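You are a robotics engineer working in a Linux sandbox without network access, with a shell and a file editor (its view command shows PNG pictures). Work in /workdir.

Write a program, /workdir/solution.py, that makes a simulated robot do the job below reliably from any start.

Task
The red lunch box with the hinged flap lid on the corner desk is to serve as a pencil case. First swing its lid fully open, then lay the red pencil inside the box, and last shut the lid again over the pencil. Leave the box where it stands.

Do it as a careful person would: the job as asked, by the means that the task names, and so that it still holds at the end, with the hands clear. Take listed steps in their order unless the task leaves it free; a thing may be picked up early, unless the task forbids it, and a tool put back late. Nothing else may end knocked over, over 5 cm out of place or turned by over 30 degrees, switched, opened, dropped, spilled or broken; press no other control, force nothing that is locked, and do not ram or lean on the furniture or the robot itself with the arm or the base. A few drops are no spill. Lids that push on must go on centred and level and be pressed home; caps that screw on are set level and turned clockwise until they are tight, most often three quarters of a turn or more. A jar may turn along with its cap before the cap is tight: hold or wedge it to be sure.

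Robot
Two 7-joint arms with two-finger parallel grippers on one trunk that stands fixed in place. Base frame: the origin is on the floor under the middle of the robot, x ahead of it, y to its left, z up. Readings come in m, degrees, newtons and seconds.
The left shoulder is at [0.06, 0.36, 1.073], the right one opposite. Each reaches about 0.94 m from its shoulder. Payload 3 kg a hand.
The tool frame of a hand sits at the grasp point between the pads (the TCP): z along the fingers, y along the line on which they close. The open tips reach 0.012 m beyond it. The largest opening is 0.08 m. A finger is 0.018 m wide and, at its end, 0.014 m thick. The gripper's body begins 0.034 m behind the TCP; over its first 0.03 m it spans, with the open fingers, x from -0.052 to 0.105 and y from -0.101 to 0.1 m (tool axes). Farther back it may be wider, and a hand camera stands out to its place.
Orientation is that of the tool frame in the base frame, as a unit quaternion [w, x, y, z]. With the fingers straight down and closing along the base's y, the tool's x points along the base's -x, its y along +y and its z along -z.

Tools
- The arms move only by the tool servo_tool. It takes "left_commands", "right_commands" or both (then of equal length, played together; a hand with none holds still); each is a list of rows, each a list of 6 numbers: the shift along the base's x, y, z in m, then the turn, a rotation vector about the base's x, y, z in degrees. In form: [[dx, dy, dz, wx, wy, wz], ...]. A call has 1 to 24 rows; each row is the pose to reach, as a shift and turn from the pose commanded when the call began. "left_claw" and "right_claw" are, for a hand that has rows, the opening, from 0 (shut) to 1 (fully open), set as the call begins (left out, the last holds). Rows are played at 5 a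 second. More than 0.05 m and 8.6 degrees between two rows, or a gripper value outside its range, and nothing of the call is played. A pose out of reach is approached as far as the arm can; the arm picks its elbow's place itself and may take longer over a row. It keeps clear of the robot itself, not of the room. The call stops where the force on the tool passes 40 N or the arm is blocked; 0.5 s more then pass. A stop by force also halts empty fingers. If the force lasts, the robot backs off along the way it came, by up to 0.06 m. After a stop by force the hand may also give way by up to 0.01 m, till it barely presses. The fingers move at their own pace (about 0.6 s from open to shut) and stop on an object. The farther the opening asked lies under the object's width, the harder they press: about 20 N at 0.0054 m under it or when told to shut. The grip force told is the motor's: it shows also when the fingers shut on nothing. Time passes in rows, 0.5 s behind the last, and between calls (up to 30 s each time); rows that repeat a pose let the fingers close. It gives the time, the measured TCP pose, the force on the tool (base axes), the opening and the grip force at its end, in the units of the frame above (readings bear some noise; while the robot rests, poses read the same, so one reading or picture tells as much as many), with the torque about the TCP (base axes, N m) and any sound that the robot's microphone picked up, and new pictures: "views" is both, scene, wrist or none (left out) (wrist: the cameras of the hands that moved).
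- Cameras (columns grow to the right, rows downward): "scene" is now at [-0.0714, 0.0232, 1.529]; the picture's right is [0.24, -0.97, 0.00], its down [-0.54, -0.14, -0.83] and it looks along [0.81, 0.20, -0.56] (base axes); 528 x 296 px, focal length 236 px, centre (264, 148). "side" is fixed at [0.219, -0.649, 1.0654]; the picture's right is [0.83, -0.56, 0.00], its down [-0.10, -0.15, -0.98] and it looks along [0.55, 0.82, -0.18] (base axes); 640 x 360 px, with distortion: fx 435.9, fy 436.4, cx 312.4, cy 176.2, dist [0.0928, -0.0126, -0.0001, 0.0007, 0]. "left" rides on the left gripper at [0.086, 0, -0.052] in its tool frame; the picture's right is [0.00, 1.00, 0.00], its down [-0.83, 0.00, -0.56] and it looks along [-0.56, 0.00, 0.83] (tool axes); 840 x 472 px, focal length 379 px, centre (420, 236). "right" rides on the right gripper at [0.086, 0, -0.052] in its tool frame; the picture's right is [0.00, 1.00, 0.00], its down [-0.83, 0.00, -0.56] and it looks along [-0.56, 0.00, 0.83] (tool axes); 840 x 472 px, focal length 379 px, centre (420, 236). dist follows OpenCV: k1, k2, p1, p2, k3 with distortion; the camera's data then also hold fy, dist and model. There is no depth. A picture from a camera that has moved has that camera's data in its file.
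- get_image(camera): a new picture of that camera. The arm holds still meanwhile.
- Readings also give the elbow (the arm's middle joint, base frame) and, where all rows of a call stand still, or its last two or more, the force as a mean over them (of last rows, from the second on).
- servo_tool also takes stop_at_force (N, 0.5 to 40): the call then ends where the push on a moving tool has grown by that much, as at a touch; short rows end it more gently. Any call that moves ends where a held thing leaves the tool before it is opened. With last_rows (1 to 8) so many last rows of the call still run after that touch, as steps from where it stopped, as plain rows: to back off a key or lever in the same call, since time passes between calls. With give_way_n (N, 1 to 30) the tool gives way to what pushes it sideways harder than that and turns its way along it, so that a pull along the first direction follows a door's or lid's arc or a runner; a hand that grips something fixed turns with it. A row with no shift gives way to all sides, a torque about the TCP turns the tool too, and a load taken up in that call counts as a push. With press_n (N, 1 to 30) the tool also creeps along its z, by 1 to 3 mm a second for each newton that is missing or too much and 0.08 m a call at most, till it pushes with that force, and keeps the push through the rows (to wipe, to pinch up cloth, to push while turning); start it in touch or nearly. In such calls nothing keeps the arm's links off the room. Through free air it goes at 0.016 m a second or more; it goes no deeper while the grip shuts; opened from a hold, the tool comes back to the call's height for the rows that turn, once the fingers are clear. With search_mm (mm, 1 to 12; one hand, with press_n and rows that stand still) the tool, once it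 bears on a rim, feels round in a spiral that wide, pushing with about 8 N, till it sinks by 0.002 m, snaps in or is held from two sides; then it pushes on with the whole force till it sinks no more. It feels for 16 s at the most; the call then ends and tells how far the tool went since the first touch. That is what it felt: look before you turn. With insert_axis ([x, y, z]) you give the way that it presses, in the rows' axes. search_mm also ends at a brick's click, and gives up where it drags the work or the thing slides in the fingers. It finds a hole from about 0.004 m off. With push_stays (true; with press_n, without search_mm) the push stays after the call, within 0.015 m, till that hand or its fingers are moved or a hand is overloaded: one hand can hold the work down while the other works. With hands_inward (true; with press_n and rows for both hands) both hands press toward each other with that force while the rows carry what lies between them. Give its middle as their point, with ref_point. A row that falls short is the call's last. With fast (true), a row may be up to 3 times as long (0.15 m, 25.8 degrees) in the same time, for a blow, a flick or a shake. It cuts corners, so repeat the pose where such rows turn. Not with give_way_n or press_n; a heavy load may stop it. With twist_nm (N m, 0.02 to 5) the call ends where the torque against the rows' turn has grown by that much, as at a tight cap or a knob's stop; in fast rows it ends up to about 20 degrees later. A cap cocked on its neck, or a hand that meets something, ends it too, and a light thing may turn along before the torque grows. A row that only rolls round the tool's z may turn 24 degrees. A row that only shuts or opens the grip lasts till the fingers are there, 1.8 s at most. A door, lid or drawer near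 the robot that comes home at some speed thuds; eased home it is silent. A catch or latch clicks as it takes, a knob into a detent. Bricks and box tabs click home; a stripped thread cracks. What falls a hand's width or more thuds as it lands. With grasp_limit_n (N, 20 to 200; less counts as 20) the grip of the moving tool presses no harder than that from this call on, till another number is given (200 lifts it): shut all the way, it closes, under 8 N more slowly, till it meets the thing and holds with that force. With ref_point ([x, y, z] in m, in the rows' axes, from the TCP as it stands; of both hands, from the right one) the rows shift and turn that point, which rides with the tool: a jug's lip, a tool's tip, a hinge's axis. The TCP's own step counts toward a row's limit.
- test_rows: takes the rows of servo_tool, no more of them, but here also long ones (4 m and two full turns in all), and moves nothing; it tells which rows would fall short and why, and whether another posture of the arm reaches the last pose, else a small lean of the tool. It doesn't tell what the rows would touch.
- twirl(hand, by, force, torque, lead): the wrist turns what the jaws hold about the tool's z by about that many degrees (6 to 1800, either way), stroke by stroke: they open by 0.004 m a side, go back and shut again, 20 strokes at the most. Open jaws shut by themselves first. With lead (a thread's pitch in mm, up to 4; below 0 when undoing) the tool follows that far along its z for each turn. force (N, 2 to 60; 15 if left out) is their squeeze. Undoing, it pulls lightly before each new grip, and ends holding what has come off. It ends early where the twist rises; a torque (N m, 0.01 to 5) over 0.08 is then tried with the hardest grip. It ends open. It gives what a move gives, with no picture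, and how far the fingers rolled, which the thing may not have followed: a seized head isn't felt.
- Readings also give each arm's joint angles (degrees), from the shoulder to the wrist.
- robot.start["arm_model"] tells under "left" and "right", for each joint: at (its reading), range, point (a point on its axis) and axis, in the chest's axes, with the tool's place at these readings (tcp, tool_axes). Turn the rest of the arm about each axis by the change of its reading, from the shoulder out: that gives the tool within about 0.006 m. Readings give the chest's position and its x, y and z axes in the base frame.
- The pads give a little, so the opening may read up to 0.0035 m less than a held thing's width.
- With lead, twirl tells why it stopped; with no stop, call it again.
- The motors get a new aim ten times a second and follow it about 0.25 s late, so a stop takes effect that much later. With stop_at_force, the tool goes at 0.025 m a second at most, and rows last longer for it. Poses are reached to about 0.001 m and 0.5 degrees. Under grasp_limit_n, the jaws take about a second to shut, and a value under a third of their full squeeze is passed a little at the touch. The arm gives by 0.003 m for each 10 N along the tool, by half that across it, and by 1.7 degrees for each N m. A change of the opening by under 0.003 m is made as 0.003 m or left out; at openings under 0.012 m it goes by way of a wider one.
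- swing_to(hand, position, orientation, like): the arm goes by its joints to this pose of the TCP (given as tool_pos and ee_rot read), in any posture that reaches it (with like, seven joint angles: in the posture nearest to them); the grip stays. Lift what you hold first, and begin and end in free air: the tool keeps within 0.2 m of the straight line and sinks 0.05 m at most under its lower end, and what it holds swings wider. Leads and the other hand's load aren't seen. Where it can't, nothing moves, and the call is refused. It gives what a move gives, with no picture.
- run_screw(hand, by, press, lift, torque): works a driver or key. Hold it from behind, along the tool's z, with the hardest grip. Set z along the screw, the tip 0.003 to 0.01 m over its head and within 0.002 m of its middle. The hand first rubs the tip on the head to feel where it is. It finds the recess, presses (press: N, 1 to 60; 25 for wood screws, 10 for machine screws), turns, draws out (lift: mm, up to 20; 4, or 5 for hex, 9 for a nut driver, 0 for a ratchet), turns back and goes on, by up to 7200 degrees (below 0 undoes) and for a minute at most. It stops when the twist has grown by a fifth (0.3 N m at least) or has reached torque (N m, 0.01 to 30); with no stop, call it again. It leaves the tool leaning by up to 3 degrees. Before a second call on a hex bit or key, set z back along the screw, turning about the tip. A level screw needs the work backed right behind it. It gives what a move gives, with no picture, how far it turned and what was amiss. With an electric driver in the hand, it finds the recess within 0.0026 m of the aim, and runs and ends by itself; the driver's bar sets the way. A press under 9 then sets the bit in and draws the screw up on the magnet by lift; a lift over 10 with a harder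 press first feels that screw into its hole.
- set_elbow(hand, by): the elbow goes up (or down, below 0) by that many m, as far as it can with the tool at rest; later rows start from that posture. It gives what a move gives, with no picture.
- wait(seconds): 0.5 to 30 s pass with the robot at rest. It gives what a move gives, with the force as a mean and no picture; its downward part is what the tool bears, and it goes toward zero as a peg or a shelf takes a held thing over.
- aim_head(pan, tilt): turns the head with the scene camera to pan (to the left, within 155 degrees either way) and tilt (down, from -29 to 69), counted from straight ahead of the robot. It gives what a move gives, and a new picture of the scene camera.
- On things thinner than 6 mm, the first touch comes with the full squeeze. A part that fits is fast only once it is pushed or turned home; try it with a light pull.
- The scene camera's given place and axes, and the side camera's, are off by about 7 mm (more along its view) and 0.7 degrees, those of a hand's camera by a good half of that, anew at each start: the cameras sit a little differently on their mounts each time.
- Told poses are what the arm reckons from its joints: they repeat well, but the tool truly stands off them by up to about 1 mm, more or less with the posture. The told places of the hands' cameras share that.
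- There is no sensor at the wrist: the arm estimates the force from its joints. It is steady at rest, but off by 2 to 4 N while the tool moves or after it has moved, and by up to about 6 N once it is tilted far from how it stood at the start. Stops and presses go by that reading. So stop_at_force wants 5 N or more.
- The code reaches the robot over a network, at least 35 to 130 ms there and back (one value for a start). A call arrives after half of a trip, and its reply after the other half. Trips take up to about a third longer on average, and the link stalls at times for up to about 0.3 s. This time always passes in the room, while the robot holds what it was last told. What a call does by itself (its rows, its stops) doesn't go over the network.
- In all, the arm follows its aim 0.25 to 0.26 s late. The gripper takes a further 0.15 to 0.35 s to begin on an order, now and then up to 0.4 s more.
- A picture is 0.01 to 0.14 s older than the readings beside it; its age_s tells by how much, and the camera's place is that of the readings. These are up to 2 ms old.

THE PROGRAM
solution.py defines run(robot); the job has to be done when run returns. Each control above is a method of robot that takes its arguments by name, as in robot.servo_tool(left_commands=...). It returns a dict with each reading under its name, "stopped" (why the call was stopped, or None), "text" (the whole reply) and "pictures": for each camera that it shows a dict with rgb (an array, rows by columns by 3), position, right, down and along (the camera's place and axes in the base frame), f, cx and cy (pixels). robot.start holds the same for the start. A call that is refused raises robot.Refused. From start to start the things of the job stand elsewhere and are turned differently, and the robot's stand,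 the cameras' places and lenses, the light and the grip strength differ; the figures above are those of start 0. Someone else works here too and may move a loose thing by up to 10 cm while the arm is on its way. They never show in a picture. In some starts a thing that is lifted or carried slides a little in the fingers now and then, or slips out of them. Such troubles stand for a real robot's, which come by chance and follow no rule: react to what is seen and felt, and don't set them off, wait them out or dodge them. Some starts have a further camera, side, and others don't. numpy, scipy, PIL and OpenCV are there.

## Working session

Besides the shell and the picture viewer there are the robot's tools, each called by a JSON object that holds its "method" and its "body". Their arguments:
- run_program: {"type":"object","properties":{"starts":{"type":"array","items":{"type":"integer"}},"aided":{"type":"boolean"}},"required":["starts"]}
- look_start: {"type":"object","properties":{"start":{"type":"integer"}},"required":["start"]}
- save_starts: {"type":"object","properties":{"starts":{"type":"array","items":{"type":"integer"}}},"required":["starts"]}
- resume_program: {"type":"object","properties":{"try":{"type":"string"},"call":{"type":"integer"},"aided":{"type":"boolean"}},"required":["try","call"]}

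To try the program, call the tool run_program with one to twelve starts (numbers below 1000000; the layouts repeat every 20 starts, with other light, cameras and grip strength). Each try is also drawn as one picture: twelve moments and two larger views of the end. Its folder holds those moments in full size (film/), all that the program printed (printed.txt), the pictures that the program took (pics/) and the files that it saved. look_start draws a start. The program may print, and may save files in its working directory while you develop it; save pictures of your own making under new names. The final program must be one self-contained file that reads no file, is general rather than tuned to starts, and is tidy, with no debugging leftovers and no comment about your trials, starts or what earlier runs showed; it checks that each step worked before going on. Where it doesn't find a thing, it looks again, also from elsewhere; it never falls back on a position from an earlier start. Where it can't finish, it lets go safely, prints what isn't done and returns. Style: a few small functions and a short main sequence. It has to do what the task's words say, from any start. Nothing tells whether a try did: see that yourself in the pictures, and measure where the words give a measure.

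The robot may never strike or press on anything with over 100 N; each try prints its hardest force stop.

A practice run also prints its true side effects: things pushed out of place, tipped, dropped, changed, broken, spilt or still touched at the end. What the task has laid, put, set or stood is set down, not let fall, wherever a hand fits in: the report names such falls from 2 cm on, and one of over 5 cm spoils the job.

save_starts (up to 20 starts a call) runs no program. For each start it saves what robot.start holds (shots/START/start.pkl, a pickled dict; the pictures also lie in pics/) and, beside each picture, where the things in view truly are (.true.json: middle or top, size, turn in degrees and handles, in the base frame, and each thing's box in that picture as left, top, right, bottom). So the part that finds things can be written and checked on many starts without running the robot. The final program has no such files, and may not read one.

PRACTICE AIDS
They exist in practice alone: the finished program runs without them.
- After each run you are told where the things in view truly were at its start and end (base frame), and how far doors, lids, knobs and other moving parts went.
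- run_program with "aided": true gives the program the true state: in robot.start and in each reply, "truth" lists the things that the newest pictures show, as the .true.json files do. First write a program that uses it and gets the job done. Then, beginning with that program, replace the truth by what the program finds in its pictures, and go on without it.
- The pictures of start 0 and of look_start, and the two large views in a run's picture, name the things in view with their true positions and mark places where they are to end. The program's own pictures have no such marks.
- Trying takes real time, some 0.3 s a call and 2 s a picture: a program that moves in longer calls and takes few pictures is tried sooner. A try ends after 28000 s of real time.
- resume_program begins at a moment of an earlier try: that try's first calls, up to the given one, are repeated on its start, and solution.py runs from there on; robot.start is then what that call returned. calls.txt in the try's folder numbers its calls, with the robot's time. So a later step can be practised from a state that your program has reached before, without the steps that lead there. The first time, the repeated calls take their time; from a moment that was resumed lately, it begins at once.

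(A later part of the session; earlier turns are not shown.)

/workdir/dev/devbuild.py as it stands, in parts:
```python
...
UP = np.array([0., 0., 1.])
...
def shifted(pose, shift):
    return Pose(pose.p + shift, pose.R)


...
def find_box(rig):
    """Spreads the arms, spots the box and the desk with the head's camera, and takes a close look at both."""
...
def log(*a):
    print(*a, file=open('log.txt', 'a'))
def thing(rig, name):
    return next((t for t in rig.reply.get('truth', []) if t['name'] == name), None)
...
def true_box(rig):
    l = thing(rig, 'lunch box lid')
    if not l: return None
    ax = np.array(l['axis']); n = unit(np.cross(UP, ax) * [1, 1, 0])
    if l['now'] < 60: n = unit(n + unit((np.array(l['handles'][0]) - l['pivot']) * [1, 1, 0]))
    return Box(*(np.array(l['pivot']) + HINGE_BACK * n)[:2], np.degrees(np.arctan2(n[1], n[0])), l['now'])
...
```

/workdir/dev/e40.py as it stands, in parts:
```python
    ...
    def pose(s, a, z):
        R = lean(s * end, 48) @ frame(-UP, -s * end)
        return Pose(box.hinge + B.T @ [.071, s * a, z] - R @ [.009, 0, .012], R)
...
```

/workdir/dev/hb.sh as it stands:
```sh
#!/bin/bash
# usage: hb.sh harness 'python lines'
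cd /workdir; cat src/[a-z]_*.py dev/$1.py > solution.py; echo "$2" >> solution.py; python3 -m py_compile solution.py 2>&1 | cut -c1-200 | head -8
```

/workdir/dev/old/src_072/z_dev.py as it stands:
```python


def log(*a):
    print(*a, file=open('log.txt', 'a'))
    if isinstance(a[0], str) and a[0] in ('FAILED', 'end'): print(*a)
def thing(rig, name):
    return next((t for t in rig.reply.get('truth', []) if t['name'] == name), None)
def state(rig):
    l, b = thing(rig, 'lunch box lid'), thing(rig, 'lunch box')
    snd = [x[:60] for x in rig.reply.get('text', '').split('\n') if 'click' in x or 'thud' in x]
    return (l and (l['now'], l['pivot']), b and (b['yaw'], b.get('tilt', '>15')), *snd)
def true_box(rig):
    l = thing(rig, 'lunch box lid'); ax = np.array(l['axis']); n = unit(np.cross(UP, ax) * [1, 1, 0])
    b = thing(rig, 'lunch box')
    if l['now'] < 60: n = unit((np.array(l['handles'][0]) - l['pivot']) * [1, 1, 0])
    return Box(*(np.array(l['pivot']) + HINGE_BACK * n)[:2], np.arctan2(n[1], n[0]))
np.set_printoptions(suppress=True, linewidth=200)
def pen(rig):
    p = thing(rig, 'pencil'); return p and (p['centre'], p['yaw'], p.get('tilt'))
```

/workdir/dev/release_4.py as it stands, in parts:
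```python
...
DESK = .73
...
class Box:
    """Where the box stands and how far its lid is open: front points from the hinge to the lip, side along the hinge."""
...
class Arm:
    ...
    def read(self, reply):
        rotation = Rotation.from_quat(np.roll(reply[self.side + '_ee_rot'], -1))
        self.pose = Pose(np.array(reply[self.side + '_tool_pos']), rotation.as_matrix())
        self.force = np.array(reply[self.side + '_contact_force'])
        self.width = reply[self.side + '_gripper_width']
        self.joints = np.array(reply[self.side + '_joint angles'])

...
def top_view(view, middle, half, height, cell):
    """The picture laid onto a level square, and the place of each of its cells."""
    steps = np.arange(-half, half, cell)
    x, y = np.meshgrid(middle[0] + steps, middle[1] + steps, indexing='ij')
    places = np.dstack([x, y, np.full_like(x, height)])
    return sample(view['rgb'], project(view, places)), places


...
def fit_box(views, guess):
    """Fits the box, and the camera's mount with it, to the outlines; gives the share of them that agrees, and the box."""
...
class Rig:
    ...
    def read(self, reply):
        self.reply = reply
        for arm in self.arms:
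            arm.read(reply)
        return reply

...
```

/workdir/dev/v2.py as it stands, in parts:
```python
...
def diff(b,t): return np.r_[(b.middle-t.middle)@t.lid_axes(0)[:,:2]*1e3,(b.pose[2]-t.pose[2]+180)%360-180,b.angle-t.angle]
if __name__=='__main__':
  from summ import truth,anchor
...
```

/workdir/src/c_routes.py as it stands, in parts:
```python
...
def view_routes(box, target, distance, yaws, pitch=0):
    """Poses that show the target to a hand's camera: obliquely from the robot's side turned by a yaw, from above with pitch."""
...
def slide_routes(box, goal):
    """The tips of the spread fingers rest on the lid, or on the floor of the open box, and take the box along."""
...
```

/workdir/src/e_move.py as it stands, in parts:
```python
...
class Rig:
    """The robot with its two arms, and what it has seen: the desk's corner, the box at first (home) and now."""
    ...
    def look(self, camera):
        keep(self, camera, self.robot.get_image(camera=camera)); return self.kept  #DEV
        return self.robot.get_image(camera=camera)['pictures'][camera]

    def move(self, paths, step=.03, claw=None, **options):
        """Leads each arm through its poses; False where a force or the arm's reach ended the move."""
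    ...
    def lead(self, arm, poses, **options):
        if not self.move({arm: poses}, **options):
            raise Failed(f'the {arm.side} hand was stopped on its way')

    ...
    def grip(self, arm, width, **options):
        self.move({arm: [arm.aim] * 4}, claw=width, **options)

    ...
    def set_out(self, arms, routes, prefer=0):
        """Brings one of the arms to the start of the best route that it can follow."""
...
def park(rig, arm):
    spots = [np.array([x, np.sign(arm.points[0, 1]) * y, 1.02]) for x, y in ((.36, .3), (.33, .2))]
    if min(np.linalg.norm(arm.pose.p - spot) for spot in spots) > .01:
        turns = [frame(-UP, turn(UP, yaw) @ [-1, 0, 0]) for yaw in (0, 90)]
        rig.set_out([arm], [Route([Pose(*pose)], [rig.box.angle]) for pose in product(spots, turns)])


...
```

{"method": "run_program", "body": {"starts": [60000,61001,62002,63003,64004,65005,66006,67007,68008,69009], "aided": false}}

```text
start 60000: the program ran to its end; ended at 355 s after 195 calls; force stops 0; side effects: none; picture: runs/124_start60000/film.png
truly, at the start (base frame, m): lunch box lid middle [0.753, -0.151, 0.797], turned to -0.0 degrees (shut 0.0, open 105.0); pencil middle [0.686, 0.051, 0.734], turned -30.0 degrees; circuit sketch middle [0.657, 0.114, 0.73], its own corners [[0.549, 0.132, 0.73], [0.631, 0.008, 0.73], [0.764, 0.096, 0.73], [0.683, 0.22, 0.73]], 100% lying open; fleece wrap middle [0.82, -0.511, 0.79], its own corners [[1.117, -0.591, 0.765], [0.635, -0.237, 0.658], [0.739, -0.497, 0.42], [1.018, -0.633, 0.594]], 17% lying open; lunch box middle [0.753, -0.148, 0.752], turned 3.0 degrees; timing sketch middle [0.712, -0.118, 0.73], its own corners [[0.691, -0.271, 0.73], [0.841, -0.202, 0.73], [0.732, 0.034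, 0.73], [0.583, -0.034, 0.731]], 100% lying open
truly, at the end (base frame, m): lunch box lid middle [0.752, -0.15, 0.797], turned to -0.0 degrees (shut 0.0, open 105.0); pencil middle [0.753, -0.178, 0.738], turned 1.0 degrees; circuit sketch middle [0.656, 0.115, 0.73], its own corners [[0.549, 0.132, 0.73], [0.63, 0.009, 0.73], [0.764, 0.097, 0.73], [0.682, 0.22, 0.73]], 100% lying open
truly, parts that move: lunch box lid turns from 0 (shut) to 105 (open) degrees: -0 at the start, -0 to 105 on the way, -0 at the end; office chair seat turns from 0 (shut) to 360 (open) degrees: -0 at the start, -0 to -0 on the way, -0 at the end; silver first monitor turns from 0 (shut) to 25 (open) degrees: 0 at the start, 0 to 0 on the way, 0 at the end

start 61001: the program ran to its end; ended at 482 s after 275 calls; force stops 3, the hardest at 45 N; side effects: none; picture: runs/124_start61001/film.png
truly, at the start (base frame, m): lunch box lid middle [0.865, -0.106, 0.797], turned to -0.0 degrees (shut 0.0, open 105.0); pencil middle [0.752, 0.128, 0.734], turned -142.0 degrees
truly, at the end (base frame, m): lunch box lid middle [0.861, -0.103, 0.797], turned to -0.0 degrees (shut 0.0, open 105.0); pencil middle [0.854, -0.132, 0.738], turned 175.0 degrees; lunch box top [0.861, -0.101, 0.734], turned -9.0 degrees
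truly, parts that move: lunch box lid turns from 0 (shut) to 105 (open) degrees: -0 at the start, -0 to 105 on the way, -0 at the end; office chair seat turns from 0 (shut) to 360 (open) degrees: -0 at the start, -0 to -0 on the way, -0 at the end; silver first monitor turns from 0 (shut) to 25 (open) degrees: 0 at the start, 0 to 0 on the way, 0 at the end

start 62002: the program ran to its end; ended at 400 s after 230 calls; force stops 0; side effects: none; picture: runs/124_start62002/film.png
truly, at the start (base frame, m): lunch box lid middle [0.753, -0.111, 0.797], turned to -0.0 degrees (shut 0.0, open 105.0); pencil middle [0.744, 0.097, 0.734], turned 57.0 degrees
truly, at the end (base frame, m): lunch box lid middle [0.754, -0.109, 0.797], turned to -0.0 degrees (shut 0.0, open 105.0); pencil middle [0.732, -0.136, 0.738], turned 162.0 degrees
truly, parts that move: lunch box lid turns from 0 (shut) to 105 (open) degrees: -0 at the start, -0 to 105 on the way, -0 at the end; office chair seat turns from 0 (shut) to 360 (open) degrees: -0 at the start, -0 to -0 on the way, -0 at the end; silver first monitor turns from 0 (shut) to 25 (open) degrees: 0 at the start, 0 to 0 on the way, 0 at the end

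start 63003: the program ran to its end; ended at 805 s after 429 calls; force stops 4, the hardest at 40 N; side effects: paper r2 was pushed out of place; picture: runs/124_start63003/film.png
truly, at the start (base frame, m): lunch box lid middle [0.768, -0.049, 0.797], turned to -0.0 degrees (shut 0.0, open 105.0); pencil middle [0.788, 0.255, 0.734], turned -168.0 degrees; circuit sketch middle [0.707, 0.214, 0.73], its own corners [[0.599, 0.232, 0.73], [0.681, 0.108, 0.73], [0.814, 0.196, 0.73], [0.733, 0.32, 0.731]], 100% lying open; fleece wrap middle [0.87, -0.411, 0.79], its own corners [[1.167, -0.491, 0.765], [0.685, -0.137, 0.658], [0.789, -0.397, 0.42], [1.068, -0.533, 0.594]], 17% lying open
truly, at the end (base frame, m): lunch box lid middle [0.766, -0.049, 0.797], turned to -0.0 degrees (shut 0.0, open 105.0); pencil middle [0.79, -0.031, 0.738], turned 120.0 degrees
truly, parts that move: lunch box lid turns from 0 (shut) to 105 (open) degrees: -0 at the start, -0 to 105 on the way, -0 at the end; silver first monitor turns from 0 (shut) to 25 (open) degrees: 0 at the start, 0 to 0 on the way, 0 at the end

start 64004: the program ran to its end; ended at 369 s after 211 calls; force stops 2, the hardest at 40 N; side effects: none; picture: runs/124_start64004/film.png
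truly, at the start (base frame, m): lunch box lid middle [0.786, -0.193, 0.797], turned to -0.0 degrees (shut 0.0, open 105.0); pencil middle [0.761, 0.075, 0.734], turned 92.0 degrees; circuit sketch middle [0.707, 0.064, 0.73], its own corners [[0.599, 0.082, 0.73], [0.681, -0.042, 0.73], [0.814, 0.046, 0.73], [0.733, 0.17, 0.731]], 100% lying open; memory card box middle [0.819, 0.231, 0.741], turned 20.0 degrees; coaster middle [0.819, 0.231, 0.732], turned 0.0 degrees
truly, at the end (base frame, m): lunch box lid middle [0.785, -0.192, 0.797], turned to -0.0 degrees (shut 0.0, open 105.0); pencil middle [0.76, -0.198, 0.738], turned 102.0 degrees; lunch box top [0.788, -0.191, 0.734], turned -78.0 degrees
truly, parts that move: lunch box lid turns from 0 (shut) to 105 (open) degrees: -0 at the start, -0 to 105 on the way, -0 at the end; office chair seat turns from 0 (shut) to 360 (open) degrees: -0 at the start, -0 to -0 on the way, -0 at the end; silver first monitor turns from 0 (shut) to 25 (open) degrees: 0 at the start, 0 to 0 on the way, 0 at the end

start 65005: the program ran to its end; ended at 308 s after 178 calls; force stops 0; side effects: none; picture: runs/124_start65005/film.png
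truly, at the start (base frame, m): lunch box lid middle [0.658, 0.058, 0.797], turned to -0.0 degrees (shut 0.0, open 105.0); pencil middle [0.6, 0.327, 0.734], turned 132.0 degrees; circuit sketch middle [0.657, 0.264, 0.73], its own corners [[0.549, 0.282, 0.73], [0.631, 0.158, 0.73], [0.764, 0.246, 0.73], [0.683, 0.37, 0.73]], 100% lying open; lunch box middle [0.658, 0.055, 0.752], turned -180.0 degrees; timing sketch middle [0.712, 0.032, 0.73], its own corners [[0.691, -0.121, 0.73], [0.841, -0.052, 0.73], [0.732, 0.184, 0.73], [0.583, 0.116, 0.73]], 100% lying open; memory card box middle [0.769, 0.431, 0.741], turned 20.0 degrees
truly, at the end (base frame, m): lunch box lid middle [0.658, 0.054, 0.797], turned to -0.0 degrees (shut 0.0, open 105.0); pencil middle [0.651, 0.079, 0.738], turned -178.0 degrees; circuit sketch middle [0.657, 0.264, 0.73], its own corners [[0.55, 0.282, 0.73], [0.631, 0.158, 0.73], [0.765, 0.246, 0.73], [0.684, 0.37, 0.73]], 100% lying open
truly, parts that move: lunch box lid turns from 0 (shut) to 105 (open) degrees: -0 at the start, -0 to 105 on the way, -0 at the end; silver first monitor turns from 0 (shut) to 25 (open) degrees: 0 at the start, 0 to 0 on the way, 0 at the end

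start 66006: the program ran to its end; ended at 817 s after 464 calls; force stops 0; side effects: none; picture: runs/124_start66006/film.png
truly, at the start (base frame, m): lunch box lid middle [0.635, -0.111, 0.797], turned to -0.0 degrees (shut 0.0, open 105.0); pencil middle [0.602, 0.185, 0.734], turned 76.0 degrees; circuit sketch middle [0.607, 0.114, 0.73], its own corners [[0.499, 0.132, 0.73], [0.581, 0.008, 0.73], [0.714, 0.096, 0.73], [0.633, 0.22, 0.73]], 100% lying open; lunch box middle [0.638, -0.112, 0.752], turned -104.0 degrees; timing sketch middle [0.662, -0.118, 0.73], its own corners [[0.641, -0.271, 0.73], [0.791, -0.202, 0.73], [0.682, 0.034, 0.73], [0.533, -0.035, 0.731]], 100% lying open; memory card box middle [0.719, 0.281, 0.741], turned 20.0 degrees
truly, at the end (base frame, m): lunch box lid middle [0.635, -0.113, 0.797], turned to -0.0 degrees (shut 0.0, open 105.0); pencil middle [0.606, -0.109, 0.738], turned 76.0 degrees; circuit sketch middle [0.607, 0.114, 0.73], its own corners [[0.499, 0.132, 0.73], [0.581, 0.009, 0.73], [0.714, 0.097, 0.73], [0.633, 0.22, 0.73]], 100% lying open; lunch box middle [0.638, -0.113, 0.752], turned -105.0 degrees
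truly, parts that move: lunch box lid turns from 0 (shut) to 105 (open) degrees: -0 at the start, -0 to 105 on the way, -0 at the end; office chair seat turns from 0 (shut) to 360 (open) degrees: -0 at the start, -0 to -0 on the way, -0 at the end; silver first monitor turns from 0 (shut) to 25 (open) degrees: 0 at the start, 0 to 0 on the way, 0 at the end

start 67007: the program ran to its end; ended at 359 s after 204 calls; force stops 2, the hardest at 40 N; side effects: none; picture: runs/124_start67007/film.png
truly, at the start (base frame, m): lunch box lid middle [0.715, -0.085, 0.797], turned to -0.0 degrees (shut 0.0, open 105.0); pencil middle [0.77, 0.171, 0.734], turned 103.0 degrees; circuit sketch middle [0.707, 0.164, 0.73], its own corners [[0.599, 0.182, 0.73], [0.681, 0.058, 0.73], [0.814, 0.146, 0.73], [0.733, 0.27, 0.731]], 100% lying open; memory card box middle [0.819, 0.331, 0.741], turned 20.0 degrees; coaster middle [0.819, 0.331, 0.732], turned 0.0 degrees; lunch box middle [0.715, -0.088, 0.752], turned 173.0 degrees
truly, at the end (base frame, m): lunch box lid middle [0.716, -0.087, 0.797], turned to -0.0 degrees (shut 0.0, open 105.0); pencil middle [0.721, -0.05, 0.738], turned 174.0 degrees
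truly, parts that move: lunch box lid turns from 0 (shut) to 105 (open) degrees: -0 at the start, -0 to 105 on the way, -0 at the end; silver first monitor turns from 0 (shut) to 25 (open) degrees: 0 at the start, 0 to 0 on the way, 0 at the end

start 68008: the program ran to its end; ended at 357 s after 195 calls; force stops 0; side effects: none; picture: runs/124_start68008/film.png
truly, at the start (base frame, m): lunch box lid middle [0.804, -0.136, 0.797], turned to -0.0 degrees (shut 0.0, open 105.0); pencil middle [0.783, 0.069, 0.734], turned 47.0 degrees; circuit sketch middle [0.757, 0.114, 0.73], its own corners [[0.649, 0.132, 0.73], [0.731, 0.008, 0.73], [0.864, 0.096, 0.73], [0.783, 0.22, 0.73]], 100% lying open; memory card box middle [0.869, 0.281, 0.741], turned 20.0 degrees; coaster middle [0.869, 0.281, 0.732], turned 0.0 degrees; lunch box middle [0.806, -0.137, 0.752], turned -123.0 degrees
truly, at the end (base frame, m): lunch box lid middle [0.806, -0.136, 0.797], turned to -0.0 degrees (shut 0.0, open 105.0); pencil middle [0.782, -0.117, 0.738], turned 57.0 degrees; lunch box top [0.808, -0.137, 0.734], turned -122.0 degrees
truly, parts that move: lunch box lid turns from 0 (shut) to 105 (open) degrees: -0 at the start, -0 to 105 on the way, -0 at the end; office chair seat turns from 0 (shut) to 360 (open) degrees: -0 at the start, -0 to -0 on the way, -0 at the end; silver first monitor turns from 0 (shut) to 25 (open) degrees: 0 at the start, 0 to 0 on the way, 0 at the end

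start 69009: the program ran to its end; ended at 358 s after 200 calls; force stops 1, the hardest at 40 N; side effects: none; picture: runs/124_start69009/film.png
truly, at the start (base frame, m): lunch box lid middle [0.697, -0.043, 0.797], turned to -0.0 degrees (shut 0.0, open 105.0); pencil middle [0.679, 0.222, 0.734], turned 59.0 degrees; circuit sketch middle [0.657, 0.214, 0.73], its own corners [[0.549, 0.232, 0.73], [0.631, 0.108, 0.73], [0.764, 0.196, 0.73], [0.683, 0.32, 0.731]], 100% lying open; lunch box middle [0.699, -0.045, 0.752], turned -134.0 degrees; timing sketch middle [0.712, -0.018, 0.73], its own corners [[0.691, -0.171, 0.73], [0.841, -0.102, 0.73], [0.732, 0.134, 0.73], [0.583, 0.066, 0.731]], 100% lying open
truly, at the end (base frame, m): lunch box lid middle [0.699, -0.043, 0.797], turned to -0.0 degrees (shut 0.0, open 105.0); pencil middle [0.672, -0.028, 0.738], turned 46.0 degrees; circuit sketch middle [0.657, 0.214, 0.73], its own corners [[0.549, 0.232, 0.73], [0.631, 0.108, 0.73], [0.764, 0.196, 0.73], [0.683, 0.32, 0.73]], 100% lying open
truly, parts that move: lunch box lid turns from 0 (shut) to 105 (open) degrees: -0 at the start, -0 to 105 on the way, -0 at the end; office chair seat turns from 0 (shut) to 360 (open) degrees: -0 at the start, -0 to -0 on the way, -0 at the end; silver first monitor turns from 0 (shut) to 25 (open) degrees: 0 at the start, 0 to 0 on the way, 0 at the end
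```

```bash
cd /workdir; cat runs/124_start63003/printed.txt; echo ---; cat runs/124_start66006/printed.txt; echo ---; cat runs/124_start61001/printed.txt; ls runs/124_start63003 runs/124_start63003/film; wc -l runs/124_start63003/calls.txt; head -c 1500 runs/124_start63003/calls.txt
```

```text
---
---
runs/124_start63003:
calls.txt
film
film.png
pics
printed.txt
solution.py

runs/124_start63003/film:
00_0s.png
01_27s.png
02_70s.png
03_114s.png
04_158s.png
05_209s.png
06_272s.png
07_352s.png
08_442s.png
09_549s.png
10_680s.png
11_805s.png
429 runs/124_start63003/calls.txt
1 3.5 s servo_tool
2 4.7 s aim_head
3 8.0 s swing_to
4 8.1 s test_rows
5 8.2 s get_image
6 11.1 s swing_to
7 11.1 s test_rows
8 15.1 s swing_to
9 15.1 s test_rows
10 15.2 s get_image
11 18.1 s swing_to
12 18.2 s test_rows
13 18.3 s get_image
14 21.9 s swing_to
15 22.0 s test_rows
16 22.0 s get_image
17 27.1 s swing_to
18 27.2 s test_rows
19 43.9 s swing_to
20 44.0 s test_rows
21 45.4 s servo_tool
22 46.7 s servo_tool
23 48.4 s servo_tool
24 53.7 s servo_tool
25 57.7 s servo_tool
26 60.2 s servo_tool
27 64.5 s swing_to
28 64.5 s test_rows
29 70.2 s swing_to
30 70.2 s test_rows
31 70.3 s get_image
32 73.0 s swing_to
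33 73.1 s test_rows
34 73.2 s get_image
35 76.1 s swing_to
36 76.2 s test_rows
37 76.2 s get_image
38 80.3 s swing_to
39 80.3 s test_rows
40 97.2 s swing_to
41 97.3 s test_rows
42 98.7 s servo_tool
43 100.0 s servo_tool
44 102.2 s servo_tool
45 103.9 s servo_tool
46 108.2 s swing_to
47 108.2 s test_rows
48 113.8 s swing_to
49 113.9 s test_rows
50 114.0 s get_image
51 116.7 s swing_to
52 116.8 s test_rows
53 116.8 s get_image
54 119.8 s swing_to
55 119.8 s test_rows
56 119.9 s get_image
57 123.9 s swing_to
58 124.0 s test_rows
59 140.9 s swing_to
60 140.9 s test_rows
61 142.3 s servo_tool
62 143.6 s servo_tool
63 145.5 s servo_tool
64 146.8 s servo_tool
65 148.6 s servo_tool
66 152.8 s swing_to
67 152.8 s test_rows
68 158.5 s swing_to
69 158.5 s test_rows
70 158.6 s get_image
71 161.4 s swing_to
72 161.4 s test_rows
73 161.5 s get_image
74 164.4 s swing_to
75 164.5 s
```

View /workdir/runs/124_start63003/film.png

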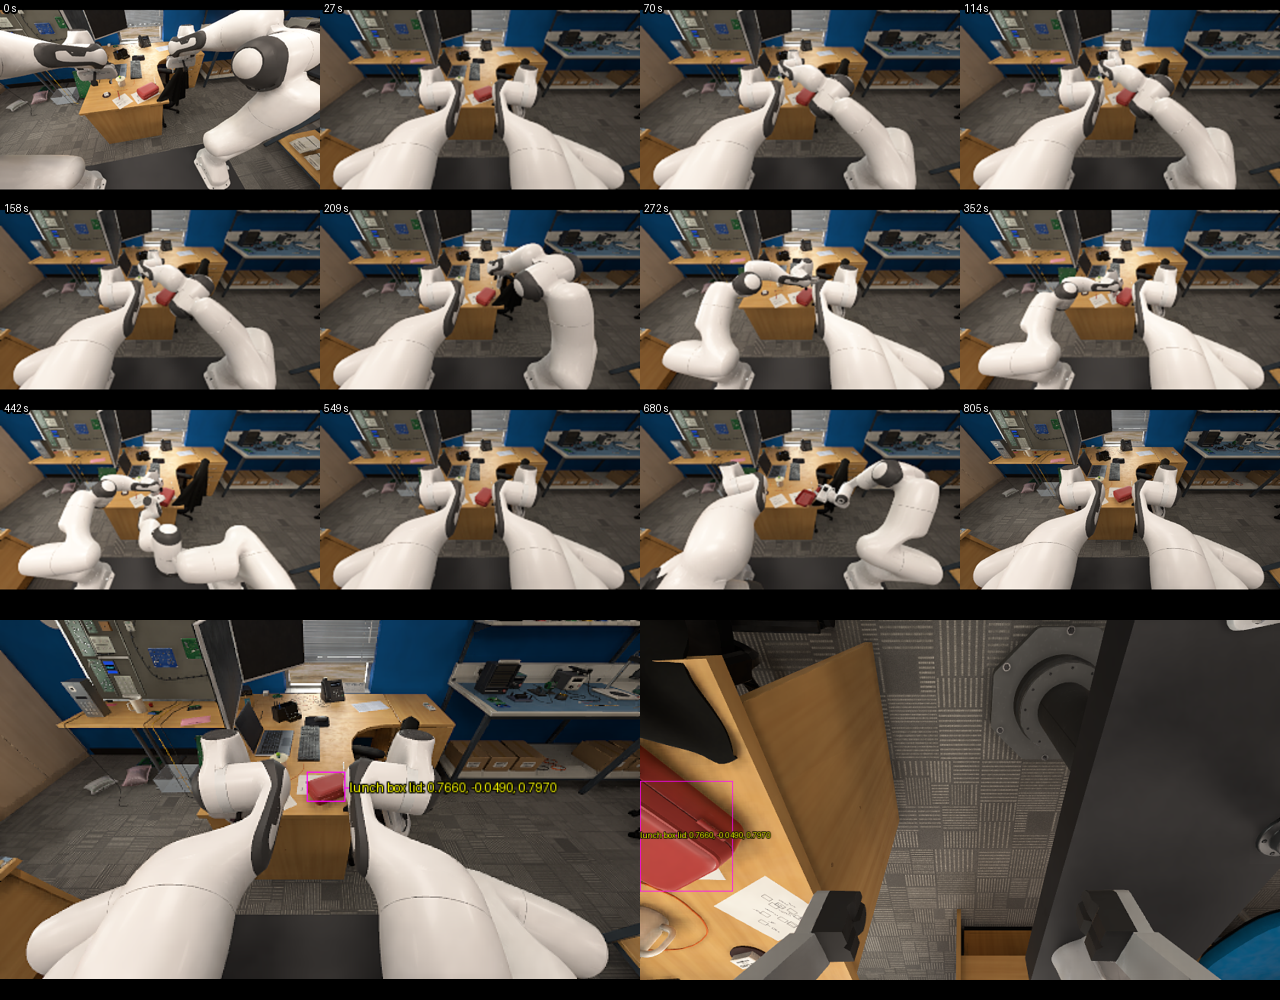

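```bash
cd /workdir; ls runs/124_start63003/pics | grep png | tr '\n' ' '; python3 - <<'E'
import glob,json,numpy as np,cv2
exec(open('dev/release_4.py').read())
fs=sorted(glob.glob('runs/124_start63003/pics/*_right.png')+glob.glob('runs/124_start63003/pics/*_left.png'))
print(len(fs), open(fs[0][:-4]+'.json').read()[:600])
E
```

```text
000_left.png 000_right.png 000_scene.png 000_side.png 002_scene.png 005_left.png 011_right.png 015_right.png 018_right.png 038_right.png 041_right.png 045_right.png 061_right.png 064_right.png 068_right.png 085_right.png 088_right.png 091_right.png 108_right.png 111_right.png 115_right.png 130_right.png 133_right.png 136_right.png 152_right.png 155_right.png 158_right.png 172_right.png 176_right.png 179_right.png 184_left.png 221_right.png 224_right.png 227_right.png 233_left.png 269_right.png 272_right.png 275_right.png 280_left.png 309_right.png 312_right.png 315_right.png 322_right.png 343_right.png 346_right.png 349_right.png 354_left.png 361_left.png 377_right.png 380_right.png 383_right.png 389_right.png 410_right.png 413_right.png 417_right.png 420_right.png 423_right.png 426_right.png 441_right.png 444_right.png 447_right.png 462_right.png 465_right.png 468_right.png 61 {"position": [0.4258, 0.2337, 1.1549], "right": [0.0015, 1.0, 0.002], "down": [0.8261, -0.0024, 0.5636], "along": [0.5636, 0.0008, -0.8261], "f": 379.3, "cx": 420.0, "cy": 236.0, "age_s": 0.031}
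```

```bash
cd /workdir; python3 - <<'E'
import glob,json,numpy as np,cv2
exec(open('dev/release_4.py').read())
fs=sorted(glob.glob('runs/124_start63003/pics/*_right.png'))[1:]
def load(f):
    v={k:np.array(x) if isinstance(x,list) else x for k,x in json.load(open(f[:-4]+'.json')).items()}
    v['rgb']=cv2.imread(f)[...,::-1].copy(); return v
tiles=[]
tri=[];cur=[]
for f in fs:
    n=int(f.split('/')[-1][:3])
    if cur and n-cur[-1][0]>4 or len(cur)==3: tri.append(cur);cur=[]
    cur.append((n,f))
tri.append(cur)
for t in tri:
    if len(t)<3: continue
    ims=[top_view(load(f),(.76,-.03),.24,DESK,.0015)[0] for n,f in t]
    im=np.maximum.reduce([ims[1]])[::-1,::-1].copy()
    im2=ims[0][::-1,::-1].copy()
    cv2.putText(im2,str(t[0][0]),(5,20),0,.7,(255,255,0),2)
    tiles.append(im2)
while len(tiles)%5: tiles.append(np.zeros_like(tiles[0]))
cv2.imwrite('dev/mon.png',np.vstack([np.hstack(tiles[i:i+5]) for i in range(0,len(tiles),5)])[...,::-1])
E
```

```text
(no output)
```

View /workdir/dev/mon.png

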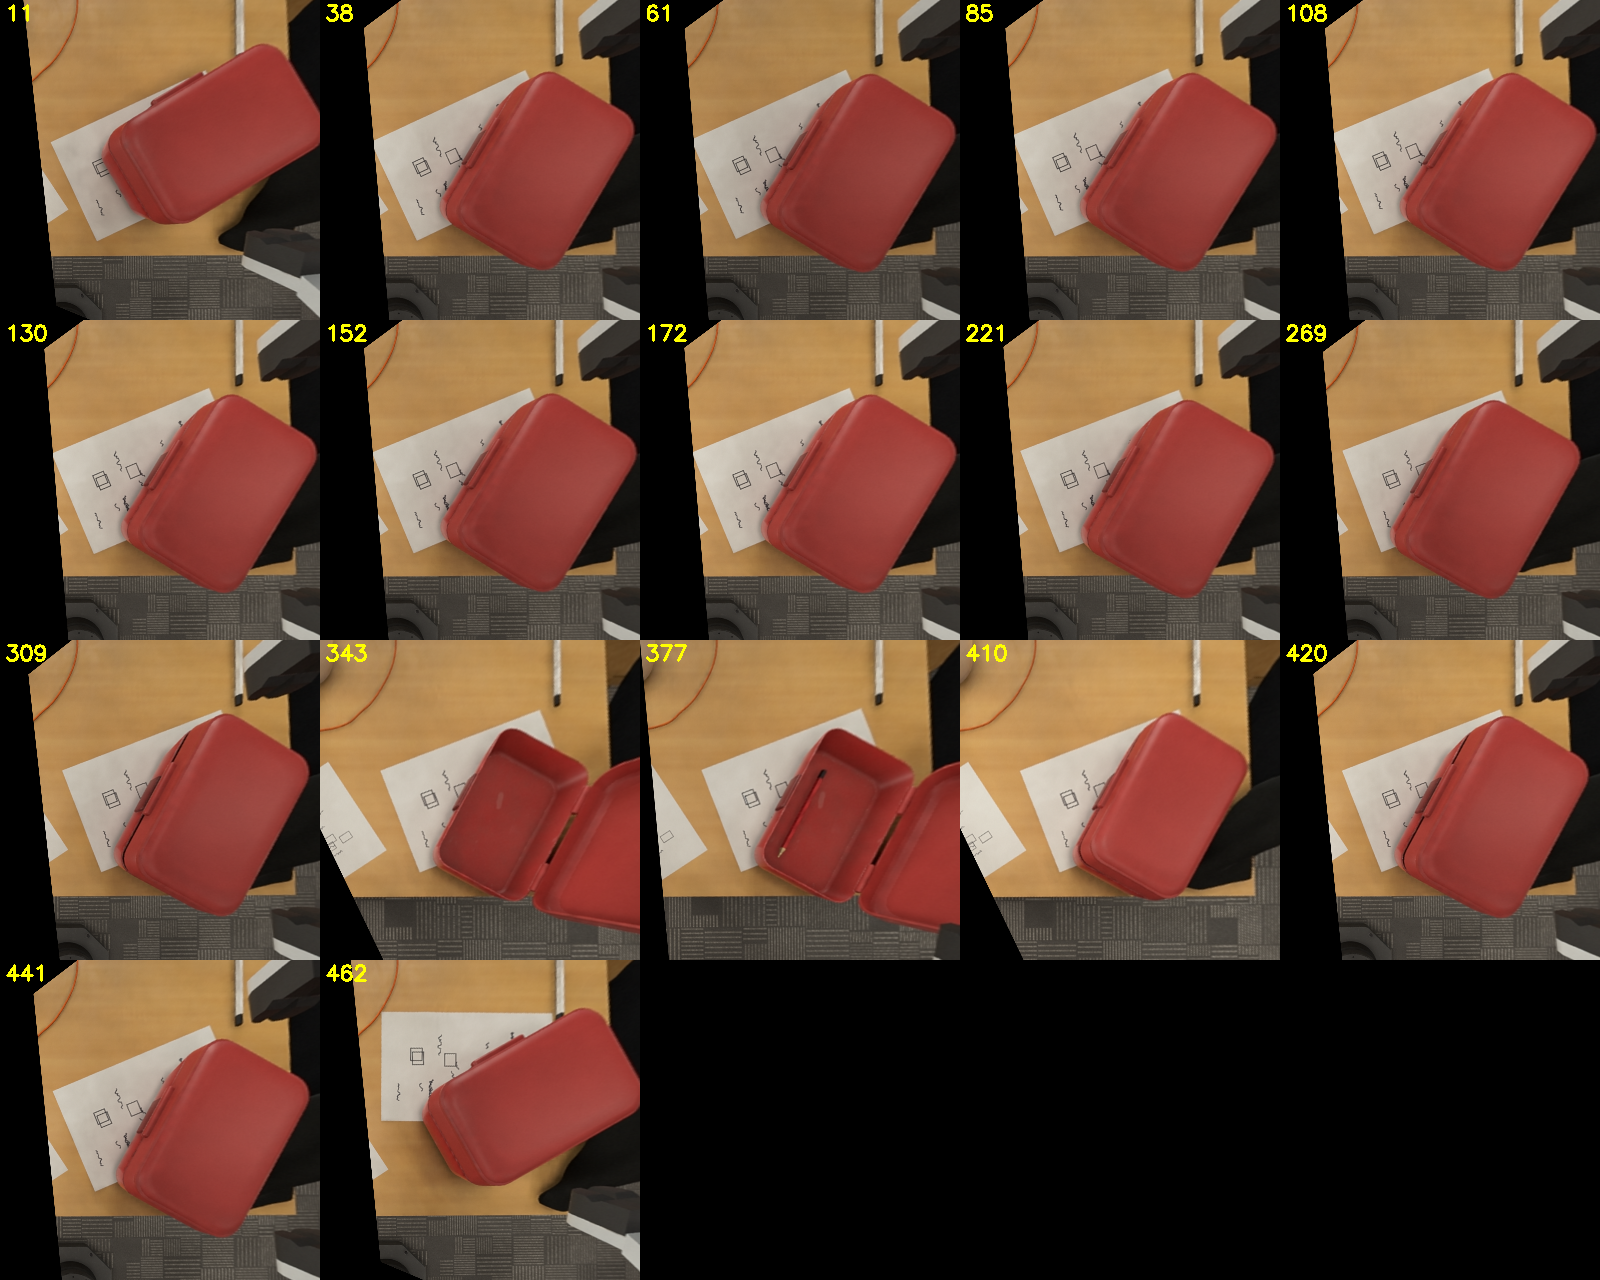

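```bash
cd /workdir; cat > dev/pap.py <<'E'
import glob,json,sys,numpy as np,cv2
exec(open('dev/release_4.py').read())
def load(f):
    v={k:np.array(x) if isinstance(x,list) else x for k,x in json.load(open(f[:-4]+'.json')).items()}
    v['rgb']=cv2.imread(f)[...,::-1].copy(); return v
def triples(d):
    fs=sorted(glob.glob(d+'/pics/*_right.png'))[1:]
    tri=[];cur=[]
    for f in fs:
        n=int(f.split('/')[-1].split('_')[0])
        if cur and n-cur[-1][0]>4 or len(cur)==3: tri.append(cur);cur=[]
        cur.append((n,f))
    tri.append(cur)
    return [t for t in tri if len(t)==3]
if __name__=='__main__':
    rows=[]
    for d in sys.argv[1:]:
        T=triples(d)
        if len(T)<4: continue
        r=[]
        for t in (T[0],T[1],T[-2],T[-1]):
            im=top_view(load(t[0][1]),(.76,-.03),.24,DESK,.0024)[0][::-1,::-1].copy()
            cv2.putText(im,d[5:].replace('start','')+':'+str(t[0][0]),(3,14),0,.45,(255,255,0),1); r.append(im)
        rows.append(np.hstack(r))
    if len(rows)%2: rows.append(np.zeros_like(rows[0]))
    cv2.imwrite('dev/mon.png',np.vstack([np.hstack(rows[i:i+2]) for i in range(0,len(rows),2)])[...,::-1])
E
D=$(for d in runs/*; do s=${d##*start}; if [ $((s%20)) = 3 ] && [ $(wc -l < $d/calls.txt) -gt 180 ]; then echo $d; fi; done | tail -12); echo $D; python3 dev/pap.py $D
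python3 - <<'E'
import sys; sys.argv=['x']; __name__='m'
exec(open('dev/pap.py').read().split("if __name__")[0])
g=Box(.768,-.049,31)
for t in triples('runs/124_start63003'):
    vs=[load(f) for n,f in t]
    fits=[fit_box(vs,Box(*g.pose,a)) for a in (0,105)]
    sh,g=max(fits,key=lambda f:f[0]); print(t[0][0],round(sh,2),np.round(g.pose*[1e3,1e3,1],1),round(g.angle,1))
E
```

```text
runs/076_start43 runs/077_start63 runs/079_start1003 runs/085_start43 runs/086_start21003 runs/099_start43003 runs/118_start43003 runs/124_start63003
11 0.98 [765.9 -48.9  30.6] -0.2
38 0.98 [729.9 -63.6  59.2] -0.3
61 0.98 [727.6 -65.   58.6] -0.5
85 0.98 [728.3 -65.   58. ] -0.4
108 0.98 [728.5 -64.6  58. ] -0.3
130 0.99 [727.  -66.1  58.5] -0.3
152 0.98 [727.9 -65.4  58.3] -0.6
172 0.99 [726.8 -65.6  59. ] -0.5
221 0.98 [721.1 -64.7  60.6] -0.3
269 0.98 [719.7 -48.3  60.4] -0.5
309 0.99 [721.4 -52.8  61.5] 2.2
343 0.92 [719.4 -53.7  61.3] 104.8
377 0.93 [719.5 -53.9  61.3] 104.7
410 0.99 [719.8 -53.8  61.4] 1.9
420 0.98 [719.9 -54.   61.4] 2.2
441 0.98 [719.8 -56.6  61.1] -0.4
462 0.98 [763.8 -49.2  29.1] -0.1
```

View /workdir/dev/mon.png

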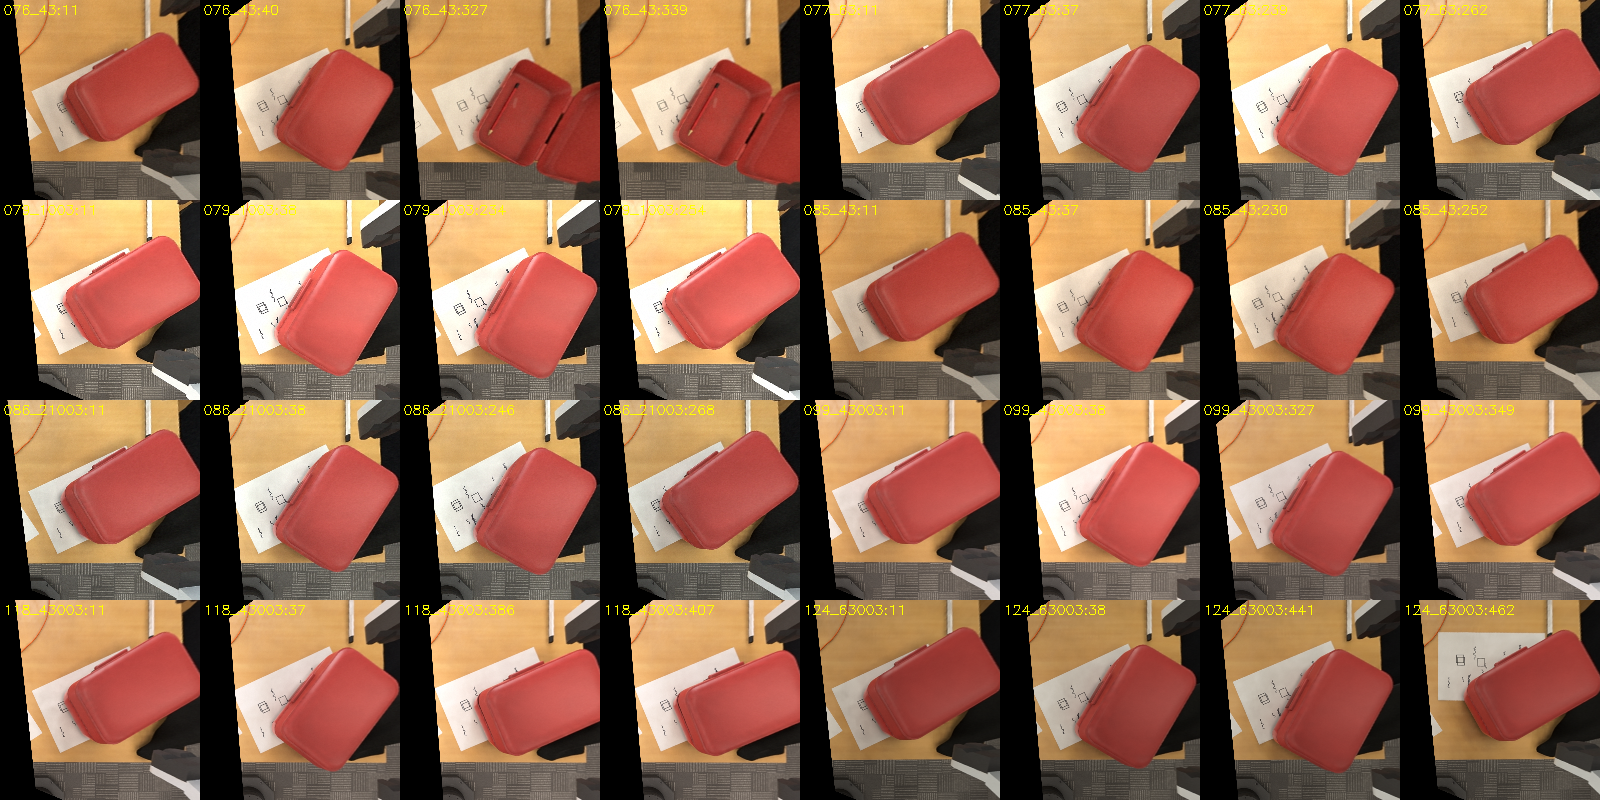

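```bash
cd /workdir; tail -32 runs/124_start63003/calls.txt | tr '\n' ';'; cat src/z_dev.py
```

```text
398 750.6 s test_rows;399 754.6 s swing_to;400 754.6 s test_rows;401 754.7 s get_image;402 757.8 s swing_to;403 757.8 s test_rows;404 757.9 s get_image;405 760.7 s swing_to;406 760.8 s test_rows;407 760.8 s get_image;408 764.2 s swing_to;409 764.3 s test_rows;410 768.7 s swing_to;411 768.8 s test_rows;412 770.9 s servo_tool;413 772.3 s servo_tool;414 777.6 s servo_tool;415 782.6 s servo_tool;416 784.4 s servo_tool;417 788.9 s swing_to;418 788.9 s test_rows;419 794.4 s swing_to;420 794.5 s test_rows;421 794.5 s get_image;422 797.5 s swing_to;423 797.7 s test_rows;424 797.8 s get_image;425 800.7 s swing_to;426 800.7 s test_rows;427 800.8 s get_image;428 805.1 s swing_to;429 805.1 s test_rows;

import pickle
DATA = []
def log(*a):
    print(*a, file=open('log.txt', 'a'))
def thing(rig, name):
    return next((t for t in rig.reply.get('truth', []) if t['name'] == name), None)
def state(rig):
    l, b = thing(rig, 'lunch box lid'), thing(rig, 'lunch box')
    snd = [x[:60] for x in rig.reply.get('text', '').split('\n') if 'click' in x or 'thud' in x]
    return ((l['now'], l['pivot']) if l else ('',), b and (b['yaw'], b.get('tilt', '')), *snd)
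def true_box(rig):
    l = thing(rig, 'lunch box lid')
    if not l: return None
    ax = np.array(l['axis']); n = unit(np.cross(UP, ax) * [1, 1, 0])
    if l['now'] < 60: n = unit(n + unit((np.array(l['handles'][0]) - l['pivot']) * [1, 1, 0]))
    return Box(*(np.array(l['pivot']) + HINGE_BACK * n)[:2], np.degrees(np.arctan2(n[1], n[0])), l['now'])
def error(rig, b):
    t = true_box(rig)
    return np.round(np.r_[(b.middle - t.middle) @ t.lid_axes(0)[:, :2] * 1e3, t.offset(b)[1], b.angle - t.angle], 1) if t else ''
def stage(rig, arm, box):
    t = true_box(rig)
    return f'{arm.width * 1e3:.0f}/' + (f'{t.angle:.0f}/' + ','.join(f'{v:.0f}' for v in (t.middle - box.middle) @ box.lid_axes(0)[:, :2] * 1e3) if t else f'{np.linalg.norm(arm.force):.0f}N') + '*' * len(state(rig)[2:])
def keep(rig, cam, r):
    rig.kept = r['pictures'][cam]
    if 'truth' in r: rig.reply = dict(rig.reply, truth=r['truth'])
    v = dict(rig.kept); v['rgb'] = cv2.imencode('.jpg', v['rgb'], [cv2.IMWRITE_JPEG_QUALITY, 98, cv2.IMWRITE_JPEG_SAMPLING_FACTOR, cv2.IMWRITE_JPEG_SAMPLING_FACTOR_444])[1]
    DATA.append(dict(cam=cam, view=v, truth=r.get('truth'), box=np.r_[rig.box.pose, rig.box.angle])); pickle.dump(DATA, open('data.pkl', 'wb'))
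np.set_printoptions(suppress=True, linewidth=200)
def pen(rig):
    p = thing(rig, 'pencil'); return p and (p['centre'], p['yaw'], p.get('tilt'))
```

```bash
cd /workdir; cat > dev/h7.py <<'E'

def paper(rig):
    rig.set_out([rig.arms[1]], view_routes(rig.box, rig.box.middle + [0, .05, 0], .36, (-80, -60, -40)))
    rig.look('right')
    p = thing(rig, 'timing sketch')
    log('RESULT', np.round(true_box(rig).pose * [1e3, 1e3, 1], 1), p and {k: p[k] for k in p if k in ('centre', 'corners', 'own_corners')}, [t['name'] for t in rig.reply['truth']] if not p else '')
    park(rig, rig.arms[1])
def slide2(rig, goal, ease, step):
    arm, route = rig.set_out(rig.arms, slide_routes(rig.box, goal))
    rig.grip(arm, route.widths[0])
    rig.lead(arm, route.poses[1:2], step=.02)
    for e in (ease, ease, ease):
        if rig.move({arm: [shifted(route.poses[2], e * UP)]}, step=.003) and rig.move({arm: [shifted(route.poses[3], e * UP)]}, step=step):
            break
    log('  slide', arm.force, arm.pose.p[2])
    rig.lead(arm, [shifted(arm.aim, .09 * UP)], step=.015)
    rig.box = goal
    park(rig, arm)
def run(robot):
    robot.start.setdefault('arm_model', MODEL); robot.start.setdefault('chest position', [0, .0002, 1.0731])
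    rig = Rig(robot); rig.corner = np.array(CORNER3); rig.box = Box(.7198, -.0566, 61.1, 0); rig.home = Box(.7659, -.0489, 30.6)
    slide2(rig, rig.home, EASE, STEP); paper(rig)
E
grep -h '^corner' runs/118_start43003/log.txt; ls shots | head -30 | tr '\n' ' '; grep -n 'resum\|arm_model' dev/h[1-4].py | head
```

```text
corner [0.593 0.595 0.73 ] [0.6052632  0.58911349 0.73      ]
0 1 10 11 12 13 14 15 16 17 18 19 2 3 4 5 6 7 8 9 
```

```bash
cd /workdir; python3 - <<'E'
import pickle
s=pickle.load(open('shots/3/start.pkl','rb'))
open('dev/model3.txt','w').write('MODEL = '+repr(s['arm_model'])+'\nCORNER3 = [.605,.589,.73]\n')
print(s['chest position'], len(repr(s['arm_model'])))
E
bash dev/hb.sh h7 "$(cat dev/model3.txt)
EASE, STEP = 0, .003"
```

```text
[-0.0001, -0.0001, 1.0729] 1476
```

{"method": "resume_program", "body": {"try": "runs/124_start63003", "call": 409, "aided": true}}

```text
start 63003: the program ran to its end; ended at 796 s after 15 calls; force stops 13, the hardest at 47 N; side effects: lunch box was pushed out of place; picture: runs/125_start63003/film.png
truly, at the start (base frame, m): lunch box lid middle [0.768, -0.049, 0.797], turned to -0.0 degrees (shut 0.0, open 105.0); pencil middle [0.788, 0.255, 0.734], turned -168.0 degrees; circuit sketch middle [0.707, 0.214, 0.73], its own corners [[0.599, 0.232, 0.73], [0.681, 0.108, 0.73], [0.814, 0.196, 0.73], [0.733, 0.32, 0.731]], 100% lying open; fleece wrap middle [0.87, -0.411, 0.79], its own corners [[1.167, -0.491, 0.765], [0.685, -0.137, 0.658], [0.789, -0.397, 0.42], [1.068, -0.533, 0.594]], 17% lying open
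truly, at the end (base frame, m): lunch box lid middle [0.794, -0.118, 0.797], turned to -0.0 degrees (shut 0.0, open 105.0); pencil middle [0.795, -0.044, 0.808], turned 122.0 degrees; lunch box top [0.791, -0.119, 0.734], turned 105.0 degrees
truly, parts that move: lunch box lid turns from 0 (shut) to 105 (open) degrees: -0 at the start, -0 to -0 on the way, -0 at the end; silver first monitor turns from 0 (shut) to 25 (open) degrees: 0 at the start, 0 to 0 on the way, 0 at the end
```

```bash
cd /workdir; cat > dev/h7.py <<'E'

def paper(rig, tag):
    rig.set_out([rig.arms[1]], view_routes(rig.box, rig.box.middle + [0, .04, 0], .34, (80, 60, 40)))
    rig.look('right')
    p = thing(rig, 'timing sketch'); goal = rig.box
    rig.box = true_box(rig) or goal
    c = p and np.array(next(v for k, v in p.items() if 'corner' in k))[:, :2]
    d = None if p is None or rig.c is None else np.round(np.linalg.norm(c - rig.c, axis=1) * 1e3)
    rig.c = c if p else None
    log('RESULT', tag, np.round((rig.box.pose - goal.pose) * [1e3, 1e3, 1]), d)
    park(rig, rig.arms[1])
def slide2(rig, goal, ease, step):
    arm, route = rig.set_out(rig.arms, slide_routes(rig.box, goal))
    rig.grip(arm, route.widths[0])
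    rig.lead(arm, route.poses[1:2], step=.02)
    for e in (ease, ease, ease):
        if rig.move({arm: [shifted(route.poses[2], e * UP)]}, step=.003) and rig.move({arm: [shifted(route.poses[3], e * UP)]}, step=step):
            break
    rig.lead(arm, [shifted(arm.aim, .09 * UP)], step=.015)
    rig.box = goal
    park(rig, arm)
def run(robot):
    rig = Rig(robot); find_box(rig); rig.c = None
    paper(rig, 'first')
    out = Box(*(rig.home.pose + [-.046, -.008, 30]), 0)
    for ease, step in VARS:
        slide2(rig, out, ease, step); paper(rig, f'out {ease} {step}')
        slide2(rig, rig.home, ease, step); paper(rig, f'back {ease} {step}')
E
bash dev/hb.sh h7 "VARS = [(0, .003), (0, .015), (.0008, .003), (0, .015), (0, .003)]"
```

```text
(no output)
```

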